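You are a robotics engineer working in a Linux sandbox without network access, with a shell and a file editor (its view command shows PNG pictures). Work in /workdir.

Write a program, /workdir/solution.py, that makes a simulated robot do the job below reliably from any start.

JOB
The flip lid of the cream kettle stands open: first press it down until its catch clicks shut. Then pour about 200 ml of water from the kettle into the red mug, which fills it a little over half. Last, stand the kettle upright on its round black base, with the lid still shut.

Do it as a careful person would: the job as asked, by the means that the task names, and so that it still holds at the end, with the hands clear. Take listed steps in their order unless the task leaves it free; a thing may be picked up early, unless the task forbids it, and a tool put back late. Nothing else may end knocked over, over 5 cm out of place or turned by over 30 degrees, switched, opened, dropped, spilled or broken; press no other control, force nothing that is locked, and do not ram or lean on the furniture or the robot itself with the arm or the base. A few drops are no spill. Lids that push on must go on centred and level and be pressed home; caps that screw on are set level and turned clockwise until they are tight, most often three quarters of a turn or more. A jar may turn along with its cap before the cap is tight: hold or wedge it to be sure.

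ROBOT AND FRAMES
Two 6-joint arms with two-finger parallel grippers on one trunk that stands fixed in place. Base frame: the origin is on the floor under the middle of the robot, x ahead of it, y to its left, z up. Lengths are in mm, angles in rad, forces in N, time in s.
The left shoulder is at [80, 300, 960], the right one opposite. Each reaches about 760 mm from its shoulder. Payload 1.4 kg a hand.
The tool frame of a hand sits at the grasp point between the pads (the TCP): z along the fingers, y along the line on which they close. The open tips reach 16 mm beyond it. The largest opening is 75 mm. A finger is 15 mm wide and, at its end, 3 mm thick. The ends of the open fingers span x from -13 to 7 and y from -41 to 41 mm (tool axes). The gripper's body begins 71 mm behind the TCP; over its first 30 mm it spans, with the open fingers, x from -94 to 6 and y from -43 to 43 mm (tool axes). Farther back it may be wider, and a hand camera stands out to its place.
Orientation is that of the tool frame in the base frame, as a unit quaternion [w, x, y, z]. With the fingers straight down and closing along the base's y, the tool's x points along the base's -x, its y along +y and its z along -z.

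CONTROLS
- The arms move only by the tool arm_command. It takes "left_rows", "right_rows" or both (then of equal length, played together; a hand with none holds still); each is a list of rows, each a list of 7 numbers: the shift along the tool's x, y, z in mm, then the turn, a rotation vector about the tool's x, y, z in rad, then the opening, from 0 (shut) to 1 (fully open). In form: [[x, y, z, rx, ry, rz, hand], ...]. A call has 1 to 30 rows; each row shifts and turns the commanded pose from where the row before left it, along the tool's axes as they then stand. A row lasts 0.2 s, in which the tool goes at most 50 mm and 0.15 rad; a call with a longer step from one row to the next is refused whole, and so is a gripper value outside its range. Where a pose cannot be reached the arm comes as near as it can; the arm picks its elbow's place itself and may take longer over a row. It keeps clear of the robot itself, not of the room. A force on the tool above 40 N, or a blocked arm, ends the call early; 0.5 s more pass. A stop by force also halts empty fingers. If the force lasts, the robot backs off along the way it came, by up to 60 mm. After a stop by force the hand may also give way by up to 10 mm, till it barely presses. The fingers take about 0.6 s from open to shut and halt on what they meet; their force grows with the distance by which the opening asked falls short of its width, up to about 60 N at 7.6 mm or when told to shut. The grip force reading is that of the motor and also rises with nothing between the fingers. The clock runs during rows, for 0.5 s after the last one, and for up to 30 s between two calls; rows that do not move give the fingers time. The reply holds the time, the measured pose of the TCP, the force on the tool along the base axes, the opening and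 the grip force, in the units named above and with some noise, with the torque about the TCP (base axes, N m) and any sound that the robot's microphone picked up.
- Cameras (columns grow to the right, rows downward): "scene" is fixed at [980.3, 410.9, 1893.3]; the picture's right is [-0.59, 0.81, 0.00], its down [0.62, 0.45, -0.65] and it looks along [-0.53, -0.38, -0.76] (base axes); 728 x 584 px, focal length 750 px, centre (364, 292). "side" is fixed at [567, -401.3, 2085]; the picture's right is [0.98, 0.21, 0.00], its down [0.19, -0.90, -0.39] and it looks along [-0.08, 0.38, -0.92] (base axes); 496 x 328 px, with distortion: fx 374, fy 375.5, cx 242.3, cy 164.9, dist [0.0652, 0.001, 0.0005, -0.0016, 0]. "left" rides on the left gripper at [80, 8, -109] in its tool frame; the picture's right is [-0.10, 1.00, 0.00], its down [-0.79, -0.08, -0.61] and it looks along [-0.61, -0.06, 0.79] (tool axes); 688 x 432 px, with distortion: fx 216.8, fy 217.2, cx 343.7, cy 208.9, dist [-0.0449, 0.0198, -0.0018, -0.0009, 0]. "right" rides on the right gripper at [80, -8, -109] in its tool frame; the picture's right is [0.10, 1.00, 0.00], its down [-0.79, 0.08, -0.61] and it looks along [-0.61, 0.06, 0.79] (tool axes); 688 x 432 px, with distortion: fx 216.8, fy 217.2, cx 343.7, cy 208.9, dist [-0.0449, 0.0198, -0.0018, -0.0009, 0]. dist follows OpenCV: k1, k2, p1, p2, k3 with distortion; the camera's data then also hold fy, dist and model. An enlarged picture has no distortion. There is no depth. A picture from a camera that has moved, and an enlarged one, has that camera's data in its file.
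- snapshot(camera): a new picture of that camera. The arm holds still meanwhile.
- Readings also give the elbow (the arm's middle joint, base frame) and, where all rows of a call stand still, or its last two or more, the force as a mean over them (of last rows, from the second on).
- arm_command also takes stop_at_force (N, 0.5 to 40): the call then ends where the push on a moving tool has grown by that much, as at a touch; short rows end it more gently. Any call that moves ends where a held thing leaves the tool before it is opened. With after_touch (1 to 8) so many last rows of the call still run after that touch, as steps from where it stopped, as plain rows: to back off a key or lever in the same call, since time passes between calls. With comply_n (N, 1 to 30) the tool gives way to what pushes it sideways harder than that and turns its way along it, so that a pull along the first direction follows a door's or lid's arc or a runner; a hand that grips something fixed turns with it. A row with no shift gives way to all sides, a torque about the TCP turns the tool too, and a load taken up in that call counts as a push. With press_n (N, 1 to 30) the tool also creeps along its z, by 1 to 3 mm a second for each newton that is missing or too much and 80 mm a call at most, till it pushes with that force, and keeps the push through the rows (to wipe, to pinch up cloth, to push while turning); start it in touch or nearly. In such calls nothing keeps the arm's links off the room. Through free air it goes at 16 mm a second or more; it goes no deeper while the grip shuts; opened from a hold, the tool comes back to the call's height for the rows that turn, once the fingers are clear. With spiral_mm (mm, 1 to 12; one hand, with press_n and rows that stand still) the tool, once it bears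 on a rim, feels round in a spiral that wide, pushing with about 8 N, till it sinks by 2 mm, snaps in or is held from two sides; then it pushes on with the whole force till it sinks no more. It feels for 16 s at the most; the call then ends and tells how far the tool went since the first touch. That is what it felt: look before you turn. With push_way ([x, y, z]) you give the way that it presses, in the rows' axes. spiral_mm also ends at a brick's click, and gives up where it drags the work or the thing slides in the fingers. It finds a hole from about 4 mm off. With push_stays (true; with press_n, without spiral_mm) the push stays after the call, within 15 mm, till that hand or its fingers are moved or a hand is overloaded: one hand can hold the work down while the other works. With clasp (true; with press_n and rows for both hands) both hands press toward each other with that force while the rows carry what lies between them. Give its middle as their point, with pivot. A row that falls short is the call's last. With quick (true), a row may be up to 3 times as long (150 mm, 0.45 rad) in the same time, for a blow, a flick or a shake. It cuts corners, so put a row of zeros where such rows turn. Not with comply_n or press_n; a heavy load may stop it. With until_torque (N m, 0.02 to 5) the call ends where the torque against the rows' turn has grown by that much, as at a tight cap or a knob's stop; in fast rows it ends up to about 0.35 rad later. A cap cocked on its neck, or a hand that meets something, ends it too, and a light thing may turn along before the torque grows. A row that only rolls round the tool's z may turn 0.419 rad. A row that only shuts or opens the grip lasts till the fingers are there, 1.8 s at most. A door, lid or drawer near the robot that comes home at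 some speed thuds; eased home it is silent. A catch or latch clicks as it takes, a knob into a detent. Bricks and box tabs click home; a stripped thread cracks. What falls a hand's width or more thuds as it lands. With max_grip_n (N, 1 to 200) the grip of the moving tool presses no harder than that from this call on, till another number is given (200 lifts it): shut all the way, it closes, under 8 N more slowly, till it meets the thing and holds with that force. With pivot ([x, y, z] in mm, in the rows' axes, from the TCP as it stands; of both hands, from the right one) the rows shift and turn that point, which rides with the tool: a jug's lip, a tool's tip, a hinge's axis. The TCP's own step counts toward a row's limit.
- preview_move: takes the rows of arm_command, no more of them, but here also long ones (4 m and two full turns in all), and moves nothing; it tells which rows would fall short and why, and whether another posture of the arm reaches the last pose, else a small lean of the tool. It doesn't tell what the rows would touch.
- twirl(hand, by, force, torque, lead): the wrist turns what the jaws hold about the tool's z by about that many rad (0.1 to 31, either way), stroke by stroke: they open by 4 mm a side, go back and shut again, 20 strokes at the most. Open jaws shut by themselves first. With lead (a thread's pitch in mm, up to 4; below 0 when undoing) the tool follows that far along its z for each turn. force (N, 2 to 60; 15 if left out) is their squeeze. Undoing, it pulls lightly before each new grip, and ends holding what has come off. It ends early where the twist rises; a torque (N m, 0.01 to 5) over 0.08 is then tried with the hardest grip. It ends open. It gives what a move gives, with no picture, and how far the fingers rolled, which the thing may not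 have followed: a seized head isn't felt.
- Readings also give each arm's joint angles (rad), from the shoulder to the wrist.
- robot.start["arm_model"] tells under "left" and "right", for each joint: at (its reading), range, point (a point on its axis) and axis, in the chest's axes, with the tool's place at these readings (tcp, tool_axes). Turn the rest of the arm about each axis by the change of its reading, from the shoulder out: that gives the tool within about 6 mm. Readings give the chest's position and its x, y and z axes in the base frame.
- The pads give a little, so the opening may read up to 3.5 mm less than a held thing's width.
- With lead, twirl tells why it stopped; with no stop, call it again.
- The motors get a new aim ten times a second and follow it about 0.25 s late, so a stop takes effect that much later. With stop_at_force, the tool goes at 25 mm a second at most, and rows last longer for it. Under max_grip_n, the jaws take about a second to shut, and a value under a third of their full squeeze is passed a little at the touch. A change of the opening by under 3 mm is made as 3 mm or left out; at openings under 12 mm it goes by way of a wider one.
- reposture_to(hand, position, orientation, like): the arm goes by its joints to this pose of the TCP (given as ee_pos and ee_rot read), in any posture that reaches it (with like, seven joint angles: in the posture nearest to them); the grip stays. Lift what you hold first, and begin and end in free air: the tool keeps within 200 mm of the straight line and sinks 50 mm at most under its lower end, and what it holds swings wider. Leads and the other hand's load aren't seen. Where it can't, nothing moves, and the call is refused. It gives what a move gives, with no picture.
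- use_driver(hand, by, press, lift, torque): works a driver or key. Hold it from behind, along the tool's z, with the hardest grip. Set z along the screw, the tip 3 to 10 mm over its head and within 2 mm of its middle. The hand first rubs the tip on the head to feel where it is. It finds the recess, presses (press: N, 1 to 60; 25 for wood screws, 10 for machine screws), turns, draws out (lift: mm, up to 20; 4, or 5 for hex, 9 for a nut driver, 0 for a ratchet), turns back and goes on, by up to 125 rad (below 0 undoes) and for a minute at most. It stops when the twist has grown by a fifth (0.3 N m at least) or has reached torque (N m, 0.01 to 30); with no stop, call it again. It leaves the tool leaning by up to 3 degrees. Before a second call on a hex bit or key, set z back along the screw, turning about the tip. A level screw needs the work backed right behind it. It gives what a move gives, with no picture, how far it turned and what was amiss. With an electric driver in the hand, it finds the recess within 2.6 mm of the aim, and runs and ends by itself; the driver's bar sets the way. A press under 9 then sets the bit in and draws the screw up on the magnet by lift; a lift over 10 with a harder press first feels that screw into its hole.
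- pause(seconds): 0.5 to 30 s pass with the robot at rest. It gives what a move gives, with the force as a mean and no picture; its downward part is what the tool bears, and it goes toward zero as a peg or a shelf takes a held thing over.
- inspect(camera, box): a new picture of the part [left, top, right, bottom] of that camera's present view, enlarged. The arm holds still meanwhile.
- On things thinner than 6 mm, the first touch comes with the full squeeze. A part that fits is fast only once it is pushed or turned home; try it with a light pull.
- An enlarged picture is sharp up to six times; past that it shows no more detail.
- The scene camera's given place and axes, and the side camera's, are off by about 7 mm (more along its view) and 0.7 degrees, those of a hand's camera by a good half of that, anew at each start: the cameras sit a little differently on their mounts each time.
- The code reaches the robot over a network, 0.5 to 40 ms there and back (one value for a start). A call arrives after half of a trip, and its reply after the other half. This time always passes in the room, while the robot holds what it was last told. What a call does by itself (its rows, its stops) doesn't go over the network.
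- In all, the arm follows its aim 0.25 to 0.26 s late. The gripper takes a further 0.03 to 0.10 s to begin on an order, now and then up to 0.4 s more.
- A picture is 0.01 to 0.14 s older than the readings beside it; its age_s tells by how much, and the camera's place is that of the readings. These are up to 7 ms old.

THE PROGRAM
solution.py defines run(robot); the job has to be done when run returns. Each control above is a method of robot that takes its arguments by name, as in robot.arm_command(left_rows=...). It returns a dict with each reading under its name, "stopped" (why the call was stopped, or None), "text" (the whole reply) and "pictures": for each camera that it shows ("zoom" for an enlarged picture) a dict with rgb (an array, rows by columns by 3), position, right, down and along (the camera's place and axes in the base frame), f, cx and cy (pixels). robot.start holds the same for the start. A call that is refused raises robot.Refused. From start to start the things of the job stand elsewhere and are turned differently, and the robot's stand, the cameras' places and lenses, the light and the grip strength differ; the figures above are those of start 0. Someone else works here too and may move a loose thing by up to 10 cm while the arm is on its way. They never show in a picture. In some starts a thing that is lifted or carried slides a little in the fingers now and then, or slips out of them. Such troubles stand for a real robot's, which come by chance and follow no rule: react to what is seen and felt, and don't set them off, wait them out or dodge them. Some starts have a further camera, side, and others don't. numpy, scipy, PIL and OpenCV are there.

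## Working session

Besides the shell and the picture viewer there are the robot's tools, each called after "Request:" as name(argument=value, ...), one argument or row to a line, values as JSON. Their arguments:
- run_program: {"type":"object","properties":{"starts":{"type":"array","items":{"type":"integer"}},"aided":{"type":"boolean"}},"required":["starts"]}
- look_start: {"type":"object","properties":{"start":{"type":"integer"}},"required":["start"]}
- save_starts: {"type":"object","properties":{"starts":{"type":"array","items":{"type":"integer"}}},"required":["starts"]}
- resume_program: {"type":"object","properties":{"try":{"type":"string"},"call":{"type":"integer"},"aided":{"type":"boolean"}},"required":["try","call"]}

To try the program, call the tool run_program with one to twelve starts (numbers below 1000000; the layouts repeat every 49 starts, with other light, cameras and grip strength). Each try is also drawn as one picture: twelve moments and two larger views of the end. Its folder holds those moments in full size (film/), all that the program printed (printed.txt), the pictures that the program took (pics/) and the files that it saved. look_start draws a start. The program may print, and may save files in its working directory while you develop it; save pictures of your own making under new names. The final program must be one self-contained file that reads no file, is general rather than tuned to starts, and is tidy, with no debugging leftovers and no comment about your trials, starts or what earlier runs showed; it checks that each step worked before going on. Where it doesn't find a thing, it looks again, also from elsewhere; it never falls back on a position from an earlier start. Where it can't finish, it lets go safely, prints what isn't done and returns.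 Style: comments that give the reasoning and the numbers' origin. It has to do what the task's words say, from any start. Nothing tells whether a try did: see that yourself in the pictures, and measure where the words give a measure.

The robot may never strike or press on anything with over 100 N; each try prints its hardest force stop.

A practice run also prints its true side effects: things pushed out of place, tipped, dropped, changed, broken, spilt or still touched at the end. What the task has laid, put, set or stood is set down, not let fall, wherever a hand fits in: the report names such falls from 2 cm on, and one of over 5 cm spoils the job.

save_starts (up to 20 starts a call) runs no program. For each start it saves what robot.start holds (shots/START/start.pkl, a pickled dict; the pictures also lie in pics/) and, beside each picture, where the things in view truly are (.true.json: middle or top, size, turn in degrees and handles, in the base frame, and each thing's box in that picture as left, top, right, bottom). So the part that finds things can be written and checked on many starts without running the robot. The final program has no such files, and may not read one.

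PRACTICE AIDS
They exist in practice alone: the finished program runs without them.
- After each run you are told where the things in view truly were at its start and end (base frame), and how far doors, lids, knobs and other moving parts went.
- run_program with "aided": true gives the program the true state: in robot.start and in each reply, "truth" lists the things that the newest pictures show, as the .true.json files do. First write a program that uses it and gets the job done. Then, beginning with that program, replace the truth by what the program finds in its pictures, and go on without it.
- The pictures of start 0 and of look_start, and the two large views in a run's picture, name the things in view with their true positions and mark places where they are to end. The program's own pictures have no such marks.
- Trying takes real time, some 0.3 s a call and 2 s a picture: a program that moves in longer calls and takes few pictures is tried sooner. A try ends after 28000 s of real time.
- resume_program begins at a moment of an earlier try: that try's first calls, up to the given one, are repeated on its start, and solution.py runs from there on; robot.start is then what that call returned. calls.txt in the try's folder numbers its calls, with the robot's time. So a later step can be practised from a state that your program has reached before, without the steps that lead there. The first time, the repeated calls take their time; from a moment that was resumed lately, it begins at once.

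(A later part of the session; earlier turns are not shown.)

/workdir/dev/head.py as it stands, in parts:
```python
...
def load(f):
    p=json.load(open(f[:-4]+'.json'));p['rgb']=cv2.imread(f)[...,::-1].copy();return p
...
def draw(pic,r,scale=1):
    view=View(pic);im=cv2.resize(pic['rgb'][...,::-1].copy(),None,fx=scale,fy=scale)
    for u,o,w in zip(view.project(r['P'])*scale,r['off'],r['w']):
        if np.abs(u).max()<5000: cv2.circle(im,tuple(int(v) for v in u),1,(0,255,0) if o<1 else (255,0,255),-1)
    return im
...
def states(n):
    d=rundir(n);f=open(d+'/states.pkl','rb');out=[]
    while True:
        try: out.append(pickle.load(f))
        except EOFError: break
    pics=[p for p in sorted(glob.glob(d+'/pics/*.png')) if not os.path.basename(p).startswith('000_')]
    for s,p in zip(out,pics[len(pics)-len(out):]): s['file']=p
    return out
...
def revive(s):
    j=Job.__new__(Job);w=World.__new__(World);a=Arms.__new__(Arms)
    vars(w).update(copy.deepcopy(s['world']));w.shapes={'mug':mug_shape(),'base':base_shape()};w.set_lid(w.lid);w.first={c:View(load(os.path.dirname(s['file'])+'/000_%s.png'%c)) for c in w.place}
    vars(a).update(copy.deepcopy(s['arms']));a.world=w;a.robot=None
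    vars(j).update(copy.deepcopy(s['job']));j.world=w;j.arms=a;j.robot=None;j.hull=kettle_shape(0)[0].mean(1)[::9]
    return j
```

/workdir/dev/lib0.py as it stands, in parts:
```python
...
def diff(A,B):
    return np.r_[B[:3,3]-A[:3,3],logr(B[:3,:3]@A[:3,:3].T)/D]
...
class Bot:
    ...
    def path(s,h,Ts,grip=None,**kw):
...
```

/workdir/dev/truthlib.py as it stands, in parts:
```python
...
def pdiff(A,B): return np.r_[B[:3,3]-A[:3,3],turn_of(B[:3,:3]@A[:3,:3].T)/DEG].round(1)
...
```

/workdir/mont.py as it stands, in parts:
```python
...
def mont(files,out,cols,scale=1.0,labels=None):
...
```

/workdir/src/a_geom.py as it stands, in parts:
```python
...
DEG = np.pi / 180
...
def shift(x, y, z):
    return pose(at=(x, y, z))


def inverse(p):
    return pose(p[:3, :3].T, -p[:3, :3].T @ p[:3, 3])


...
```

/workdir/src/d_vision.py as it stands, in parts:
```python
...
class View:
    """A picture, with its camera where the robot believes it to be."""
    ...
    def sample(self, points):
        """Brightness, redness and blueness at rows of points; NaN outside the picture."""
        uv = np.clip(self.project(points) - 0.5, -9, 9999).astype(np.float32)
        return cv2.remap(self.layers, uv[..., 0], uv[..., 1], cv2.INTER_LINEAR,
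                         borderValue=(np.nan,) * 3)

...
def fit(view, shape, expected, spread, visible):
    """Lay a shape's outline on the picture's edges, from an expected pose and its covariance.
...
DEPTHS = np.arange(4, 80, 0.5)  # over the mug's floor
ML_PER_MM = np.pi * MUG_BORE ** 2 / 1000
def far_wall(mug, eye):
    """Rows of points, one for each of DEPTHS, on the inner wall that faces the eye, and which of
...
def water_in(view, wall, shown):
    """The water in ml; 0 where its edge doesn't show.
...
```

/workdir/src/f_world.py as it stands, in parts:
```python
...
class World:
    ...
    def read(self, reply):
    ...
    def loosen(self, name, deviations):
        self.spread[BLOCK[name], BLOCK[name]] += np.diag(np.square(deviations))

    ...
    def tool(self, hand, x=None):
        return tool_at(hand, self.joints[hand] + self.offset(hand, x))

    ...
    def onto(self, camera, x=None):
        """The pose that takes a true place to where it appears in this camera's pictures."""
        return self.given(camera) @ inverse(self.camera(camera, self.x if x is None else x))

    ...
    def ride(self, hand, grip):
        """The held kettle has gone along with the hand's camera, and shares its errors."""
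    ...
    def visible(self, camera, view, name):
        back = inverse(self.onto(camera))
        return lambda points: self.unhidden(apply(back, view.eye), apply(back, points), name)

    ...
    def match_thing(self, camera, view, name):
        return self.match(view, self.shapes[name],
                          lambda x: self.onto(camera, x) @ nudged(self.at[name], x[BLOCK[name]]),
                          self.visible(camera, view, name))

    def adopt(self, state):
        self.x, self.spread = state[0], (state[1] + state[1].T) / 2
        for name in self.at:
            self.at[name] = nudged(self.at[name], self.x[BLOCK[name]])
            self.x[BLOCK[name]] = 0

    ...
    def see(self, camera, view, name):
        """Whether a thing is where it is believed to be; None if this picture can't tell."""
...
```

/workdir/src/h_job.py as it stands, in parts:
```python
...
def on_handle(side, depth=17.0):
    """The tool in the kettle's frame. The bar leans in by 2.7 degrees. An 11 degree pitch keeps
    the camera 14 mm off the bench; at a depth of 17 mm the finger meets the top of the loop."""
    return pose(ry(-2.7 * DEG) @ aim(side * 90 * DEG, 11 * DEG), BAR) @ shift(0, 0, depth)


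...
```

View /workdir/v/a.png

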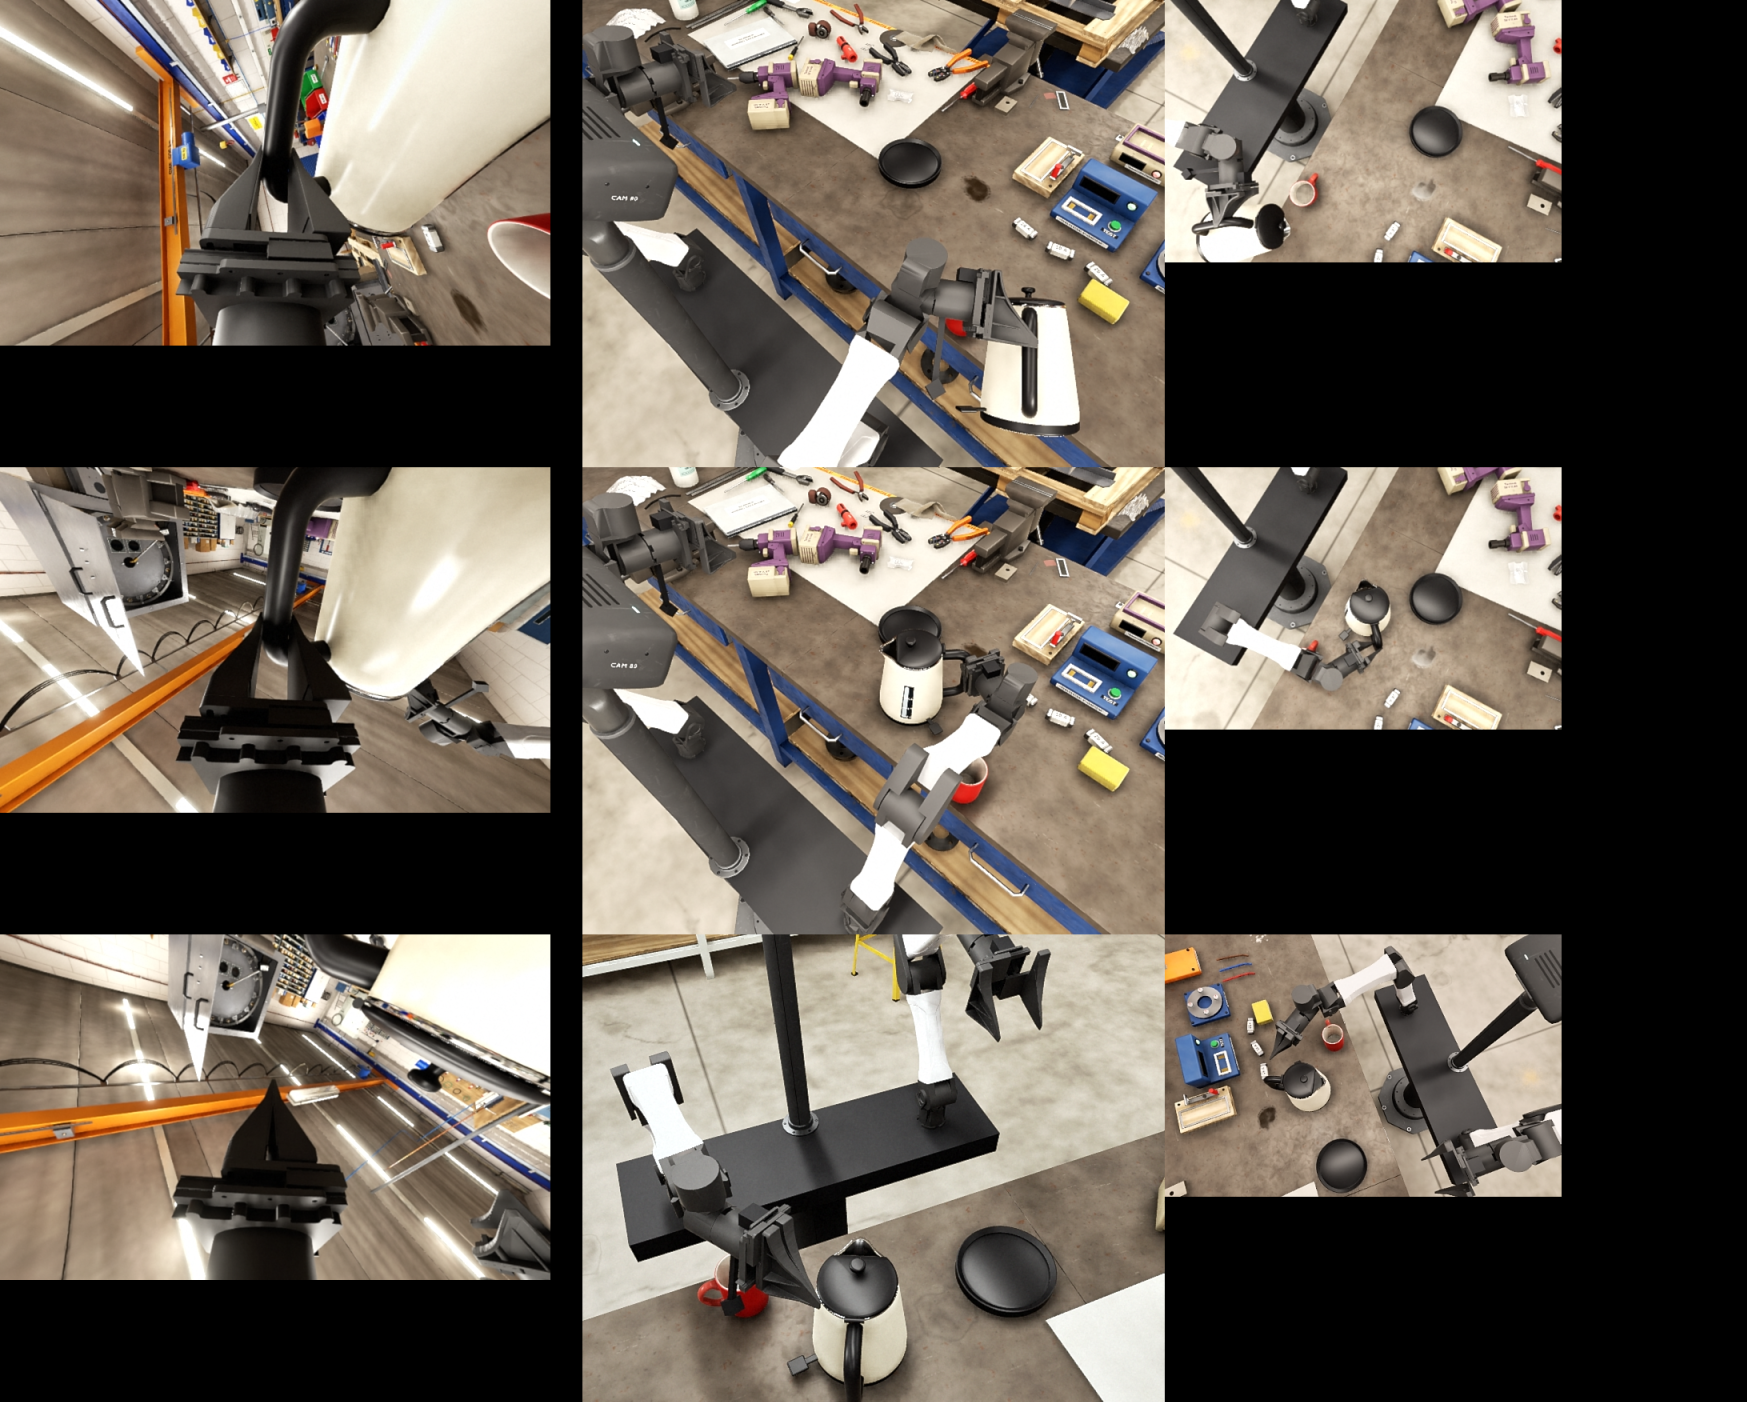

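```bash
cd /workdir && cut -c1-150 runs/030_start21/dbg.txt | grep -A100 "grasp w" | head -60; grep -H "carried\|grasp w\|poured" runs/030_start{16,17,19,20,22}/dbg.txt | sed 's/runs.030_start//; s/.dbg.txt//; s/\[.*grip//'
```

```text
46 59s grasp w 20.2 bar [ -0.9  -0.1 -21. ] [571. -31. 930.] yaw -85.7 tilt -0.2 side -0.1 grip [ 0.   3.8 -1.6  0.1 -0.6  0.1]
47 59s   miss scene mug [69.    0.43  0.52]
47 59s searched scene mug False 
48 59s pour 0.096 216.0
50 68s    dq [ 0.1  3.   1.6 10.1  2.1  1.8] model [0.  2.3 3.1 7.7 2.2 1.5] q [  4. -21. 107.  17. -65. -60.]
52 68s carried [ 293. -450. 1088.] yaw -143.3 tilt 65.0 side -0.6 off [4.9 3.3 2.9 0.5 0.4 0.7] grip [ 0.1  3.8 -3.9  0.1 -0.7  0.1]
61 74s pour 68.0 [0 0] [ 290. -452. 1067.] yaw -143.6 tilt 67.7 side -0.0 grip [-0.1  4.3 -4.  -0.1 -0.9  0.1]
68 78s pour 70.0 [0 0] [ 287. -454. 1071.] yaw -143.5 tilt 69.2 side -0.0 grip [-0.5  4.1 -3.9 -0.  -1.1 -0. ]
75 81s pour 72.0 [0 0] [ 289. -453. 1070.] yaw -143.8 tilt 71.5 side -0.1 grip [-0.3  4.1 -4.2 -0.1 -1.1 -0.1]
86 87s pour 74.0 [0 0 0 0] [ 287. -454. 1074.] yaw -143.9 tilt 73.8 side 0.0 grip [-1.1  4.5 -4.4 -0.2 -1.4  0. ]
97 93s pour 76.0 [0 0 0 0] [ 287. -453. 1076.] yaw -144.0 tilt 76.2 side -0.3 grip [-1.1  4.6 -3.8 -0.  -1.5  0.1]
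116 104s pour 78.0 [ 85  87  95 100 104 110 110 110] [ 290. -451. 1091.] yaw -144.0 tilt 77.5 side 0.1 grip [-1.   4.9 -3.9  0.  -1.5  0.1]
131 112s pour 80.0 [132 137 140 149 149 152] [ 291. -452. 1100.] yaw -144.1 tilt 79.5 side 0.4 grip [-1.1  4.9 -4.   0.  -1.6  0.1]
148 121s pour 81.4 [162 172 177 179 183 188 187] [ 290. -451. 1103.] yaw -144.2 tilt 80.8 side 0.4 grip [-1.   4.7 -4.2 -0.  -1.5  0.1]
157 125s pour 82.2 [192 195 196] [ 291. -449. 1103.] yaw -144.2 tilt 81.4 side 0.1 grip [-0.8  4.4 -4.1 -0.  -1.5 -0. ]
165 131s poured scene 86 [ 296. -451. 1066.] yaw -144.5 tilt 64.1 side 1.6 grip [-0.   4.5 -4.2 -0.2 -1.5 -0. ]
176 139s pour 82.0 [86 86 85] [ 289. -450. 1107.] yaw -144.4 tilt 80.9 side 0.4 grip [-0.5  4.5 -4.1 -0.  -1.5  0. ]
184 145s poured scene 110 [ 293. -450. 1069.] yaw -144.4 tilt 63.9 side 1.5 grip [-0.7  4.5 -3.9 -0.1 -1.7 -0. ]
185 145s pour 0.07 218.0
187 149s    dq [0.1 2.4 2.1 7.5 1.  1. ] model [0.  2.4 3.2 8.7 1.4 1. ] q [  2. -22. 109.  12. -63. -64.]
189 149s carried [ 295. -459. 1093.] yaw -142.4 tilt 63.5 side 1.2 off [ 3.2  0.1  7.8 -0.1 -1.9 -0.4] grip [-1.   4.7 -3.7 -0.2 -1.8  0. ]
203 159s pour 83.0 [110 114 116 114] [ 292. -455. 1114.] yaw -143.0 tilt 82.2 side 0.6 grip [-1.   4.6 -4.5 -0.1 -1.6 -0. ]
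217 168s poured scene 167 [ 296. -454. 1065.] yaw -145.1 tilt 63.5 side 2.0 grip [-0.6  7.2 -3.3  1.  -1.8  0.8]
228 176s pour 82.9 [167 167 167] [ 292. -454. 1113.] yaw -143.3 tilt 81.6 side 0.9 grip [-1.   8.3 -3.3  1.6 -1.8  1.2]
237 181s pour 83.8 [167 167 167] [ 293. -454. 1116.] yaw -143.5 tilt 82.8 side 1.3 grip [-1.2  9.2 -3.3  1.9 -1.7  1.4]
246 186s pour 84.8 [167 167 167] [ 294. -452. 1115.] yaw -143.3 tilt 83.6 side 1.3 grip [-1.5  9.6 -3.1  2.2 -1.6  1.6]
256 192s poured scene 195 [ 298. -454. 1061.] yaw -142.4 tilt 64.1 side 2.0 grip [-1.   9.9 -2.4  2.5 -1.7  1.6]
257 192s seat [ 274.1  658.8 -115.4]
257 192s base {('left', 1): np.float64(1.0), ('left', -1): np.float64(1.0), ('right', 1): np.float64(0.31), ('right', -1): np.float64(0.31)}
257 192s set down 163 1099 [0.82] [1.]
259 202s    dq [ 0.4 -0.7 -0.  -0.1  0.1  0.4] model [ 0.   4.1  3.4 13.2  2.3 -6.6] q [ 43.  20. 103.  -7. -67.  18.]
261 202s carried [534.  24. 926.] yaw -119.4 tilt 0.5 side -0.6 off [-6.5  4.1 -3.8 -0.2  0.8  0.6] grip [-1.1 11.  -0.2  2.7 -1.9  1.9]
266 206s let go [534.  25. 926.] yaw -117.9 tilt -0.1 side -0.1
267 206s take ('left', 1) now 0.20 ('left', -60, -20)
271 213s approach ['kettle'] [534.  26. 928.] yaw -118.0 tilt -0.3 side -0.0
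278 218s pinch w 22.1 [533.  26. 928.] yaw -117.9 tilt -0.3 side -0.0
283 223s spun [536.  26. 930.] yaw -136.9 tilt -0.1 side 0.1
284 223s take ('left', 1) now 0.80 None
287 228s approach ['kettle', 'mug'] [536.  26. 929.] yaw -136.7 tilt -0.1 side 0.1
299 234s grasp w 20.3 bar [ -1.8   0.4 -18.5] [536.  26. 930.] yaw -135.7 tilt -0.0 side 0.1 grip [ 0.7  1.1 -2.1 -0.  -0.4 -0.6]
300 234s seat [ 35.6 179.8  16.2]
300 234s base {('left', 1): np.float64(1.0), ('left', -1): np.float64(1.0), ('right', 1): np.float64(0.31), ('right', -1): np.float64(0.31)}
302 243s    dq [-0.1 -0.6  0.4 -0.4  0.9  0.7] model [ 0.   3.5  2.4  3.9 -3.2 -7. ] q [-31.  35.  77.  -5.  51. -14.]
304 243s carried [569. 203. 941.] yaw -73.0 tilt -1.5 side -2.3 off [-2.1 -3.  -4.8  0.7  2.7 -3. ] grip [-1.5  2.4  1.   1.2 -1.   0.5]
304 243s seat [1.9 3.1 4.8]
307 248s hop [570. 207. 941.] yaw -74.0 tilt -0.8 side -0.9 off [-2.8 -1.6 -5.1  0.5  1.1 -1. ] grip [-2.1  4.   2.7  1.7 -1.2  1.2]
307 248s seat [ 1.4 -0.5  5.1]
312 252s let go [571. 206. 940.] yaw -72.7 tilt -0.5 side -0.3
315 257s end [ 0.6 -0.3  4.5] [570. 206. 941.] yaw -72.6 tilt -0.5 side -0.1
316 257s lid edges 56 1
16:70 84s grasp w 20.4 bar  [-1.4  3.7 -1.1 -0.  -0.7 -0.2]
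16:75 93s carried  [-0.6  6.1 -1.9  0.  -0.9 -0.2]
16:190 156s poured scene 197  [-0.5  6.9 -1.5  0.1 -1.8 -0.2]
16:195 165s carried  [-0.9  5.5  0.2  0.2 -1.6 -0.3]
16:220 187s grasp w 20.4 bar  [-2.8  1.1  9.4  0.6 -0.7  0.5]
16:242 201s grasp w 20.4 bar  [-2.3  1.3 -2.4 -0.3 -0.4 -0.3]
16:247 208s carried  [-1.9  1.6 -2.3 -0.3 -0.5 -0.4]
17:32 44s grasp w 20.4 bar  [-0.8  5.8  3.4  0.5 -0.8 -0.2]
17:37 52s carried  [-0.8  6.9  2.7  0.4 -1.  -0. ]
17:140 109s poured scene 197  [-1.2  7.1  2.5  0.1 -1.6 -0.1]
17:145 118s carried  [-0.8  7.1  3.1 -0.2 -1.6 -0.1]
17:171 140s grasp w 20.4 bar  [-1.9  3.9  1.   0.1 -0.4  0.4]
17:176 147s carried  [-1.1  3.4  0.8  0.  -0.3  0.2]
19:67 82s grasp w 20.1 bar  [-0.4  2.9  1.5  0.3 -0.5 -0.6]
19:73 90s carried  [-1.1  4.1  0.7  0.2 -0.7 -0.1]
19:202 161s poured scene 199  [-2.4  6.2  0.6 -0.1 -1.8  0.2]
19:207 170s carried  [-1.6  4.9  2.   0.2 -1.7  0.1]
20:30 41s grasp w 20.2 bar  [ 0.2  4.1 -0.2  0.3 -0.5 -0.2]
20:35 50s carried  [-0.3  4.6 -1.   0.1 -0.9 -0.1]
20:156 114s poured scene 198  [-0.9  5.2 -1.2  0.2 -1.5  0.5]
20:161 124s carried  [-3.5 10.2 11.1  9.7 -1.3  6. ]
22:43 61s grasp w 20.6 bar  [-1.7  4.1 -0.3  0.4 -0.4  0.9]
22:48 70s carried  [-1.5  4.1 -1.4  0.3 -0.4  1. ]
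22:184 142s poured scene 201  [-2.   4.2 -1.   0.4 -1.   0.9]
22:189 152s carried  [-2.2  6.3  1.5  0.4 -1.2  1.5]
```

```bash
cd /workdir && cat > t.py <<'E'
exec(open('dev/head.py').read())
S=[s for s in states('30_21') if s['kind']=='inspect']
print([(s['calls']) for s in S])
pick=[s for s in S if s['calls'] in (53,54,112,113,127,128,144,145,153,154,164,165,168,169,172,173,183,184,199,200,216,217,242,243,255,256)]
ims=[cv2.resize(cv2.imread(s['file']),(400,400)) for s in pick]
mont(ims,'v/a.png',4,1,[s['calls'] for s in pick])
E
python t.py
```

```text
[53, 56, 58, 63, 65, 70, 72, 77, 79, 81, 83, 88, 90, 92, 94, 99, 101, 103, 105, 107, 109, 111, 113, 118, 120, 122, 124, 126, 128, 133, 135, 137, 139, 141, 143, 145, 150, 152, 154, 159, 164, 165, 169, 171, 173, 178, 183, 190, 194, 196, 198, 200, 205, 207, 209, 211, 216, 217, 221, 223, 225, 230, 232, 234, 239, 241, 243, 248, 250, 255]
```

View /workdir/v/a.png

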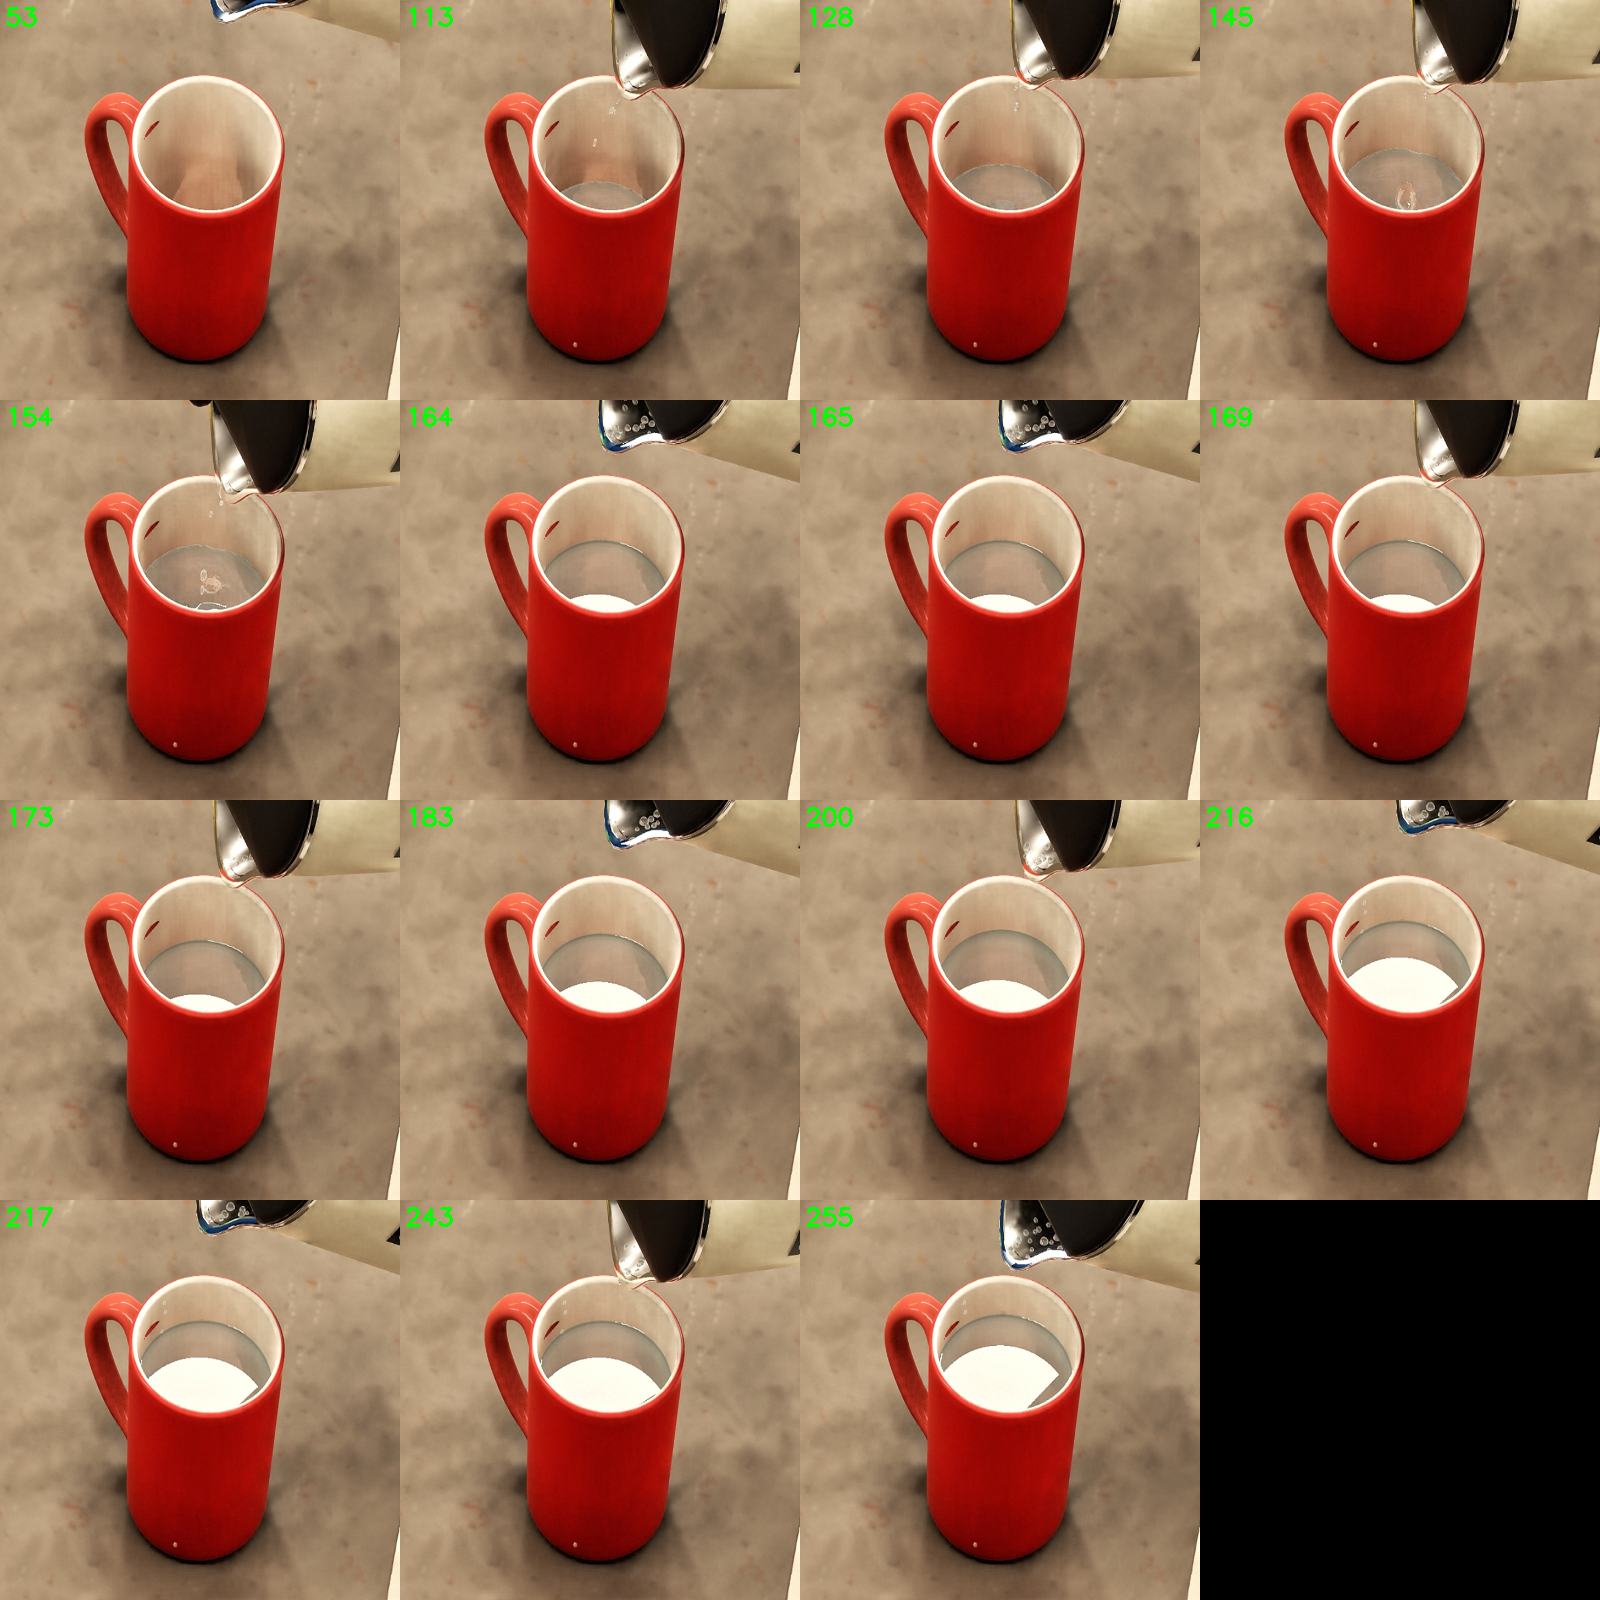

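```bash
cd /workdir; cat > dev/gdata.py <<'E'
# collects the wall samples of all gauge pictures: python dev/gdata.py RUN_START ...
exec(open('/workdir/dev/head.py').read())
from multiprocessing import Pool
def one(n):
    out=[]
    S=[s for s in states(n) if s['kind']=='inspect']
    for s in S:
        j=revive(s);w=j.world;pic=load(s['file']);view=View(pic);cam=s['camera']
        ok=w.see(cam,view,'mug')
        wall, shown = far_wall(w.onto(cam) @ w.at["mug"], view.eye)
        shown[::8] &= w.visible(cam, view, "mug")(wall[::8].reshape(-1, 3)).reshape(-1, 25)
        shown=shown & np.repeat(shown[::8], 8, 0)
        out.append(dict(calls=s['calls'],file=s['file'],ok=ok,cam=cam,wall=wall,shown=shown,samp=view.sample(wall),old=water_in(view,wall,shown),tilt=s['job']['tilt'],clock=s['clock']))
    pickle.dump(out,open('/workdir/dev/g/%s.pkl'%n,'wb'));return n,len(out)
os.makedirs('/workdir/dev/g',exist_ok=True)
names=sys.argv[1:] or ['%d_%s'%(int(os.path.basename(d)[:3]),d.split('start')[-1]) for d in sorted(glob.glob('/workdir/runs/0[2-9]*')) if int(os.path.basename(d)[:3])>=25 and os.path.exists(d+'/states.pkl')]
names=[n for n in names if not os.path.exists('/workdir/dev/g/%s.pkl'%n)]
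with Pool(4) as p: print(p.map(one,names))
E
nproc; time OMP_NUM_THREADS=1 python dev/gdata.py
```

```text
2multiprocessing.pool.RemoteTraceback: 
"""
Traceback (most recent call last):
  File "/workdir/dev/gdata.py", line 8, in one
    j=revive(s);w=j.world;pic=load(s['file']);view=View(pic);cam=s['camera']
  File "<string>", line 37, in revive
  File "<string>", line 6, in load
FileNotFoundError: [Errno 2] No such file or directory: '/workdir/runs/026_start2/pics/000_scene.json'
"""

The above exception was the direct cause of the following exception:

Traceback (most recent call last):
  File "/workdir/dev/gdata.py", line 18, in <module>
    with Pool(4) as p: print(p.map(one,names))
                             ~~~~~^^^^^^^^^^^
FileNotFoundError: [Errno 2] No such file or directory: '/workdir/runs/026_start2/pics/000_scene.json'

real	1m26.012s
user	2m36.507s
sys	0m2.512s
```

```bash
cd /workdir && sed -i "s/if int(os.path.basename(d)\[:3\])>=25 and/if int(os.path.basename(d)[:3])>=25 and os.path.exists(d+'\/pics\/000_scene.json') and/; s/Pool(4)/Pool(2)/" dev/gdata.py && time OMP_NUM_THREADS=1 python dev/gdata.py; ls dev/g; df -h /workdir | tail -1; du -sh runs
```

```text
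[('29_10', 41)]
25_1.pkl
25_2.pkl
25_4.pkl
25_5.pkl
25_6.pkl
25_7.pkl
29_10.pkl
29_11.pkl
29_12.pkl
29_13.pkl
29_14.pkl
29_15.pkl
29_8.pkl
29_9.pkl
30_16.pkl
30_17.pkl
30_18.pkl
30_19.pkl
30_20.pkl
30_21.pkl
30_22.pkl
30_8.pkl
/dev/vda        252G  4.1G   78G   6% /
2.4G	runs
real	0m7.257s
user	0m6.955s
sys	0m0.182s
```

```bash
cd /workdir && cat > t.py <<'E'
exec(open('dev/head.py').read())
ims=[];lab=[]
for f in sorted(glob.glob('dev/g/*.pkl')):
    D=pickle.load(open(f,'rb'))
    if not D: continue
    cols=[]
    for d in D:
        blue=np.ma.masked_invalid(np.where(d['shown'],d['samp'][...,2],np.nan))
        fall=blue[:-6]-blue[6:]
        step=np.ma.median(fall,axis=1).filled(0)*(fall.count(1)>=4)
        c=np.zeros((len(step),3));c[:,1]=c[:,2]=np.clip(step/0.2,0,1)*255;c[:,0]=np.clip(-step/0.2,0,1)*255;c[fall.count(1)<4]=60
        c[step>0.06,2]=0
        cols.append(c)
    im=np.array(cols).transpose(1,0,2)[::-1].astype(np.uint8)
    im=cv2.resize(im,(390,292),interpolation=cv2.INTER_NEAREST)
    ims.append(np.pad(im,((0,4),(0,4),(0,0)),constant_values=255));lab.append(os.path.basename(f)[:-4]+' '+D[0]['cam'])
mont(ims,'v/a.png',4,1,lab)
E
python t.py
```

```text
(no output)
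```

View /workdir/v/a.png

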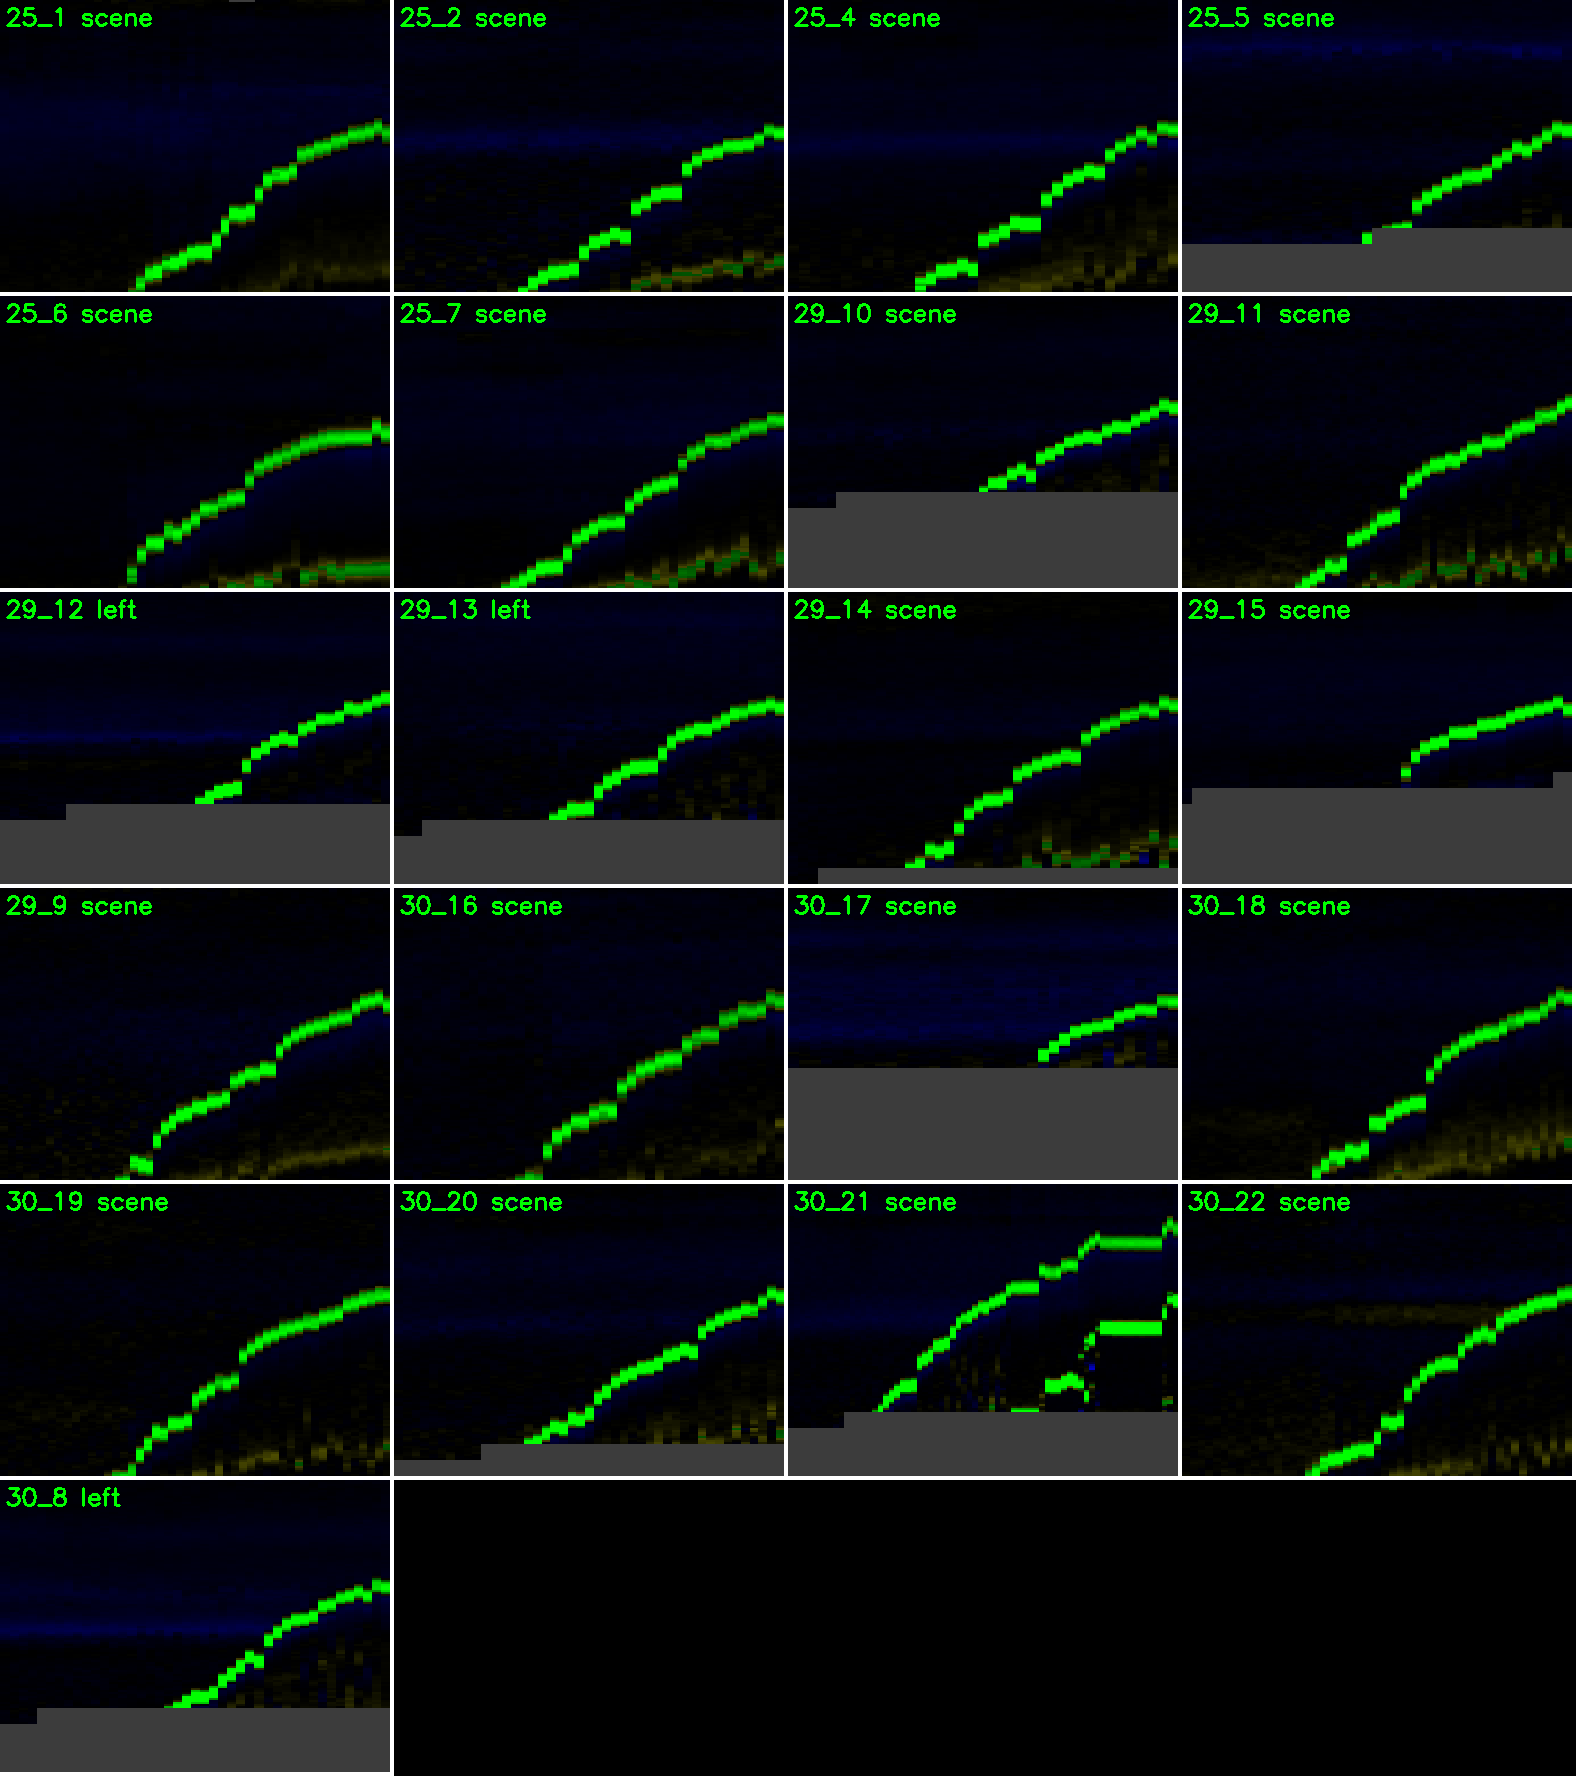

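```bash
cd /workdir && cat > t.py <<'E'
exec(open('dev/head.py').read())
for f in sorted(glob.glob('dev/g/*.pkl')):
    D=pickle.load(open(f,'rb'))
    if not D: continue
    pk=[];ab=[];L=[]
    for d in D:
        blue=np.ma.masked_invalid(np.where(d['shown'],d['samp'][...,2],np.nan))
        fall=blue[:-6]-blue[6:]
        step=np.ma.median(fall,axis=1).filled(0)*(fall.count(1)>=4)
        i=np.flatnonzero(step>0.07)
        if len(i):
            top=i[-1];lo=max(top-9,0);k=lo+step[lo:top+1].argmax()
            if k>8 and fall.count(1)[k-6]>=4: pk.append(step[k])
            ab.append(step[top+4:].max(initial=0));L.append(DEPTHS[3:-3][k]*ML_PER_MM)
        else: ab.append(step[20:].max())
    print(os.path.basename(f),'peak min %.3f above max %.3f'%(min(pk),max(ab)),'drop %.0f'%min(np.diff(L)),'ok',sum(d['ok'] is True for d in D),len(D),'last %.0f'%L[-1])
E
python t.py
```

```text
25_1.pkl peak min 0.164 above max 0.015 drop -6 ok 46 46 last 178
25_2.pkl peak min 0.181 above max 0.016 drop -2 ok 38 38 last 178
25_4.pkl peak min 0.188 above max 0.011 drop -6 ok 37 37 last 182
25_5.pkl peak min 0.211 above max 0.010 drop -4 ok 39 39 last 180
25_6.pkl peak min 0.164 above max 0.011 drop -8 ok 43 43 last 172
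25_7.pkl peak min 0.165 above max 0.007 drop -2 ok 44 44 last 186
29_10.pkl peak min 0.200 above max 0.002 drop -6 ok 41 41 last 198
29_11.pkl peak min 0.181 above max 0.018 drop -4 ok 52 52 last 204
29_12.pkl peak min 0.201 above max 0.010 drop -4 ok 42 42 last 206
29_13.pkl peak min 0.193 above max 0.009 drop -2 ok 43 43 last 196
29_14.pkl peak min 0.188 above max 0.008 drop -4 ok 40 40 last 196
29_15.pkl peak min 0.215 above max 0.008 drop -6 ok 41 41 last 194
29_9.pkl peak min 0.193 above max 0.023 drop -6 ok 51 51 last 194
30_16.pkl peak min 0.148 above max 0.025 drop -4 ok 42 42 last 196
30_17.pkl peak min 0.174 above max 0.018 drop -2 ok 36 36 last 198
30_18.pkl peak min 0.161 above max 0.015 drop -4 ok 48 48 last 202
30_19.pkl peak min 0.166 above max 0.013 drop -2 ok 49 49 last 198
30_20.pkl peak min 0.205 above max 0.018 drop -4 ok 45 45 last 198
30_21.pkl peak min 0.163 above max 0.010 drop -6 ok 70 70 last 265
30_22.pkl peak min 0.198 above max 0.025 drop -2 ok 51 51 last 200
30_8.pkl peak min 0.175 above max 0.004 drop -4 ok 43 43 last 204
```

```bash
cd /workdir && cat dev/truthlib.py | head -30; cat > t.py <<'E'
exec(open('dev/head.py').read())
S=states('30_8')
ims=[]
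for calls in (69,75,291):
  s=[s for s in S if s['calls']==calls][0]
  view=View(load(s['file']))
  best=None
  for slide in (0,12,24,36,48,60):
    j=revive(s);w=j.world;hand,side=j.hold
    t=time.time()
    w.ride(hand, shift(0,-side*0.56*slide,0.83*slide)@j.grip)
    w.loosen('kettle',np.repeat([5,2.5*DEG],3))
    shown,q,sur,state=w.match_thing(hand,view,'kettle');w.adopt(state)
    g=inverse(w.at['kettle'])@w.tool(hand)
    print(calls,slide,shown.sum(),round(q,2),round(sur,1),pdiff(on_handle(side),g),'%.2fs'%(time.time()-t))
    if best is None or q>best[0]: best=q,draw(load(s['file']),fit.last,1.3)
  ims.append(best[1])
mont(ims,'v/a.png',2)
E
python t.py
```

```text
np.set_printoptions(precision=2,suppress=True,linewidth=200)
def true_things(o):
    th={t['name']:t for t in (o['truth'] if isinstance(o,dict) else o)};out={}
    k=th.get('kettle');l=th.get('kettle lid')
    if k:
        A=[[31.5,0,98],[125.5,0,113]];B=[k['centre'],k['handles'][0]]
        if l: A+=[[61.5,0,199],[31.5,0,98]];B+=[l['pivot'],k['centre']]
        A=np.array(A,float);B=np.array(B,float);a=A-A.mean(0);b=B-B.mean(0)
        if l: a=np.vstack([a,[0,100,0]]);b=np.vstack([b,100*np.array(l['axis'])])
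        else: a=np.vstack([a,[0,0,100]]);b=np.vstack([b,[0,0,100]])
        R=Rotation.align_vectors(b,a)[0].as_matrix();out['kettle']=pose(R,B.mean(0)-R@A.mean(0))
    for n,key,d in(('mug','mug',19),('kettle base','base',0)):
        if n in th:
            t=th[n];y=t['yaw']*DEG;out[key]=standing(t['centre'][0]-d*np.cos(y),t['centre'][1]-d*np.sin(y),y)
    return out
def kdesc(K):
    R=K[:3,:3];yaw=yaw_of(K);M=rz(-yaw)@R
    return '%s yaw %.1f tilt %.1f side %.1f'%(K[:3,3].round(0),yaw/DEG,np.arctan2(-M[0,2],M[0,0])/DEG,np.arcsin(R[2,1])/DEG)
def pdiff(A,B): return np.r_[B[:3,3]-A[:3,3],turn_of(B[:3,:3]@A[:3,:3].T)/DEG].round(1)
class MiniBot:
    def __init__(s,robot):
        s.r=robot;s.o=robot.start;s.q={h:joints_for(h,s.read(h)) for h in HUB};s.g={h:1. for h in HUB}
    def read(s,h):
        w,x,y,z=s.o[h+'_ee_rot'];return pose(Rotation.from_quat([x,y,z,w]).as_matrix(),s.o[h+'_ee_pos'])
    def go(s,h,qs,g=None):
        if g is not None:s.g[h]=g
        rows=[]
        for q in qs:
            for n in range(1,200):
                T=tool_at(h,np.linspace(s.q[h],q,n+1));d=[inverse(a)@b for a,b in zip(T,T[1:])];R=[np.r_[x[:3,3],turn_of(x[:3,:3]),s.g[h]] for x in d]
69 0 137 0.22 1.3 [-0.8  4.1 -8.3 -0.1  0.8  0. ] 0.13s
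69 12 155 0.45 44.0 [ -3.5 -32.8  40.3   4.9  -1.5  -3.8] 0.13s
69 24 157 0.5 27.6 [ -5.1 -32.9  46.9   3.4  -3.   -4.8] 0.13s
69 36 157 0.46 10.5 [ -4.6 -30.2  47.5   1.6  -3.   -3.2] 0.15s
69 48 158 0.46 2.4 [ -4.  -28.4  48.1   0.4  -2.8  -2.2] 0.14s
69 60 176 0.36 3.0 [  3.7 -33.9  52.9  -0.5  -1.1   0.2] 0.13s
75 0 160 0.11 6.2 [ -4.2  -6.4 -11.5   2.8   1.   -0.3] 0.15s
75 12 150 0.12 4.2 [ 9.8 -6.6 -3.9  0.4  2.8 -0.9] 0.14s
75 24 158 0.42 39.9 [ -4.3 -29.2  48.    6.1  -1.7   2.7] 0.13s
75 36 162 0.53 34.3 [ -0.7 -30.1  46.8   6.9   0.9   5.3] 0.13s
75 48 162 0.46 4.5 [ -3.1 -20.6  48.9  -0.   -0.6   1.4] 0.14s
75 60 171 0.57 19.9 [-12.6 -54.7  48.7   9.2  -0.7   1.2] 0.14s
291 0 124 0.77 18.5 [-3.7 -7.9 24.6  4.7 -2.5 -0.6] 0.15s
291 12 122 0.8 8.3 [-3.3 -7.9 24.8  4.  -2.3 -0.4] 0.15s
291 24 125 0.79 6.0 [-3.1 -7.1 25.   3.3 -2.2  0.4] 0.15s
291 36 127 0.76 11.5 [-2.5 -6.1 24.9  2.5 -1.7  1.2] 0.15s
291 48 127 0.74 26.6 [-2.2 -5.9 25.1  1.9 -1.7  1.7] 0.14s
291 60 132 0.64 43.7 [-2.1 -9.4 25.5 -0.2 -1.1 -0.1] 0.14s
```

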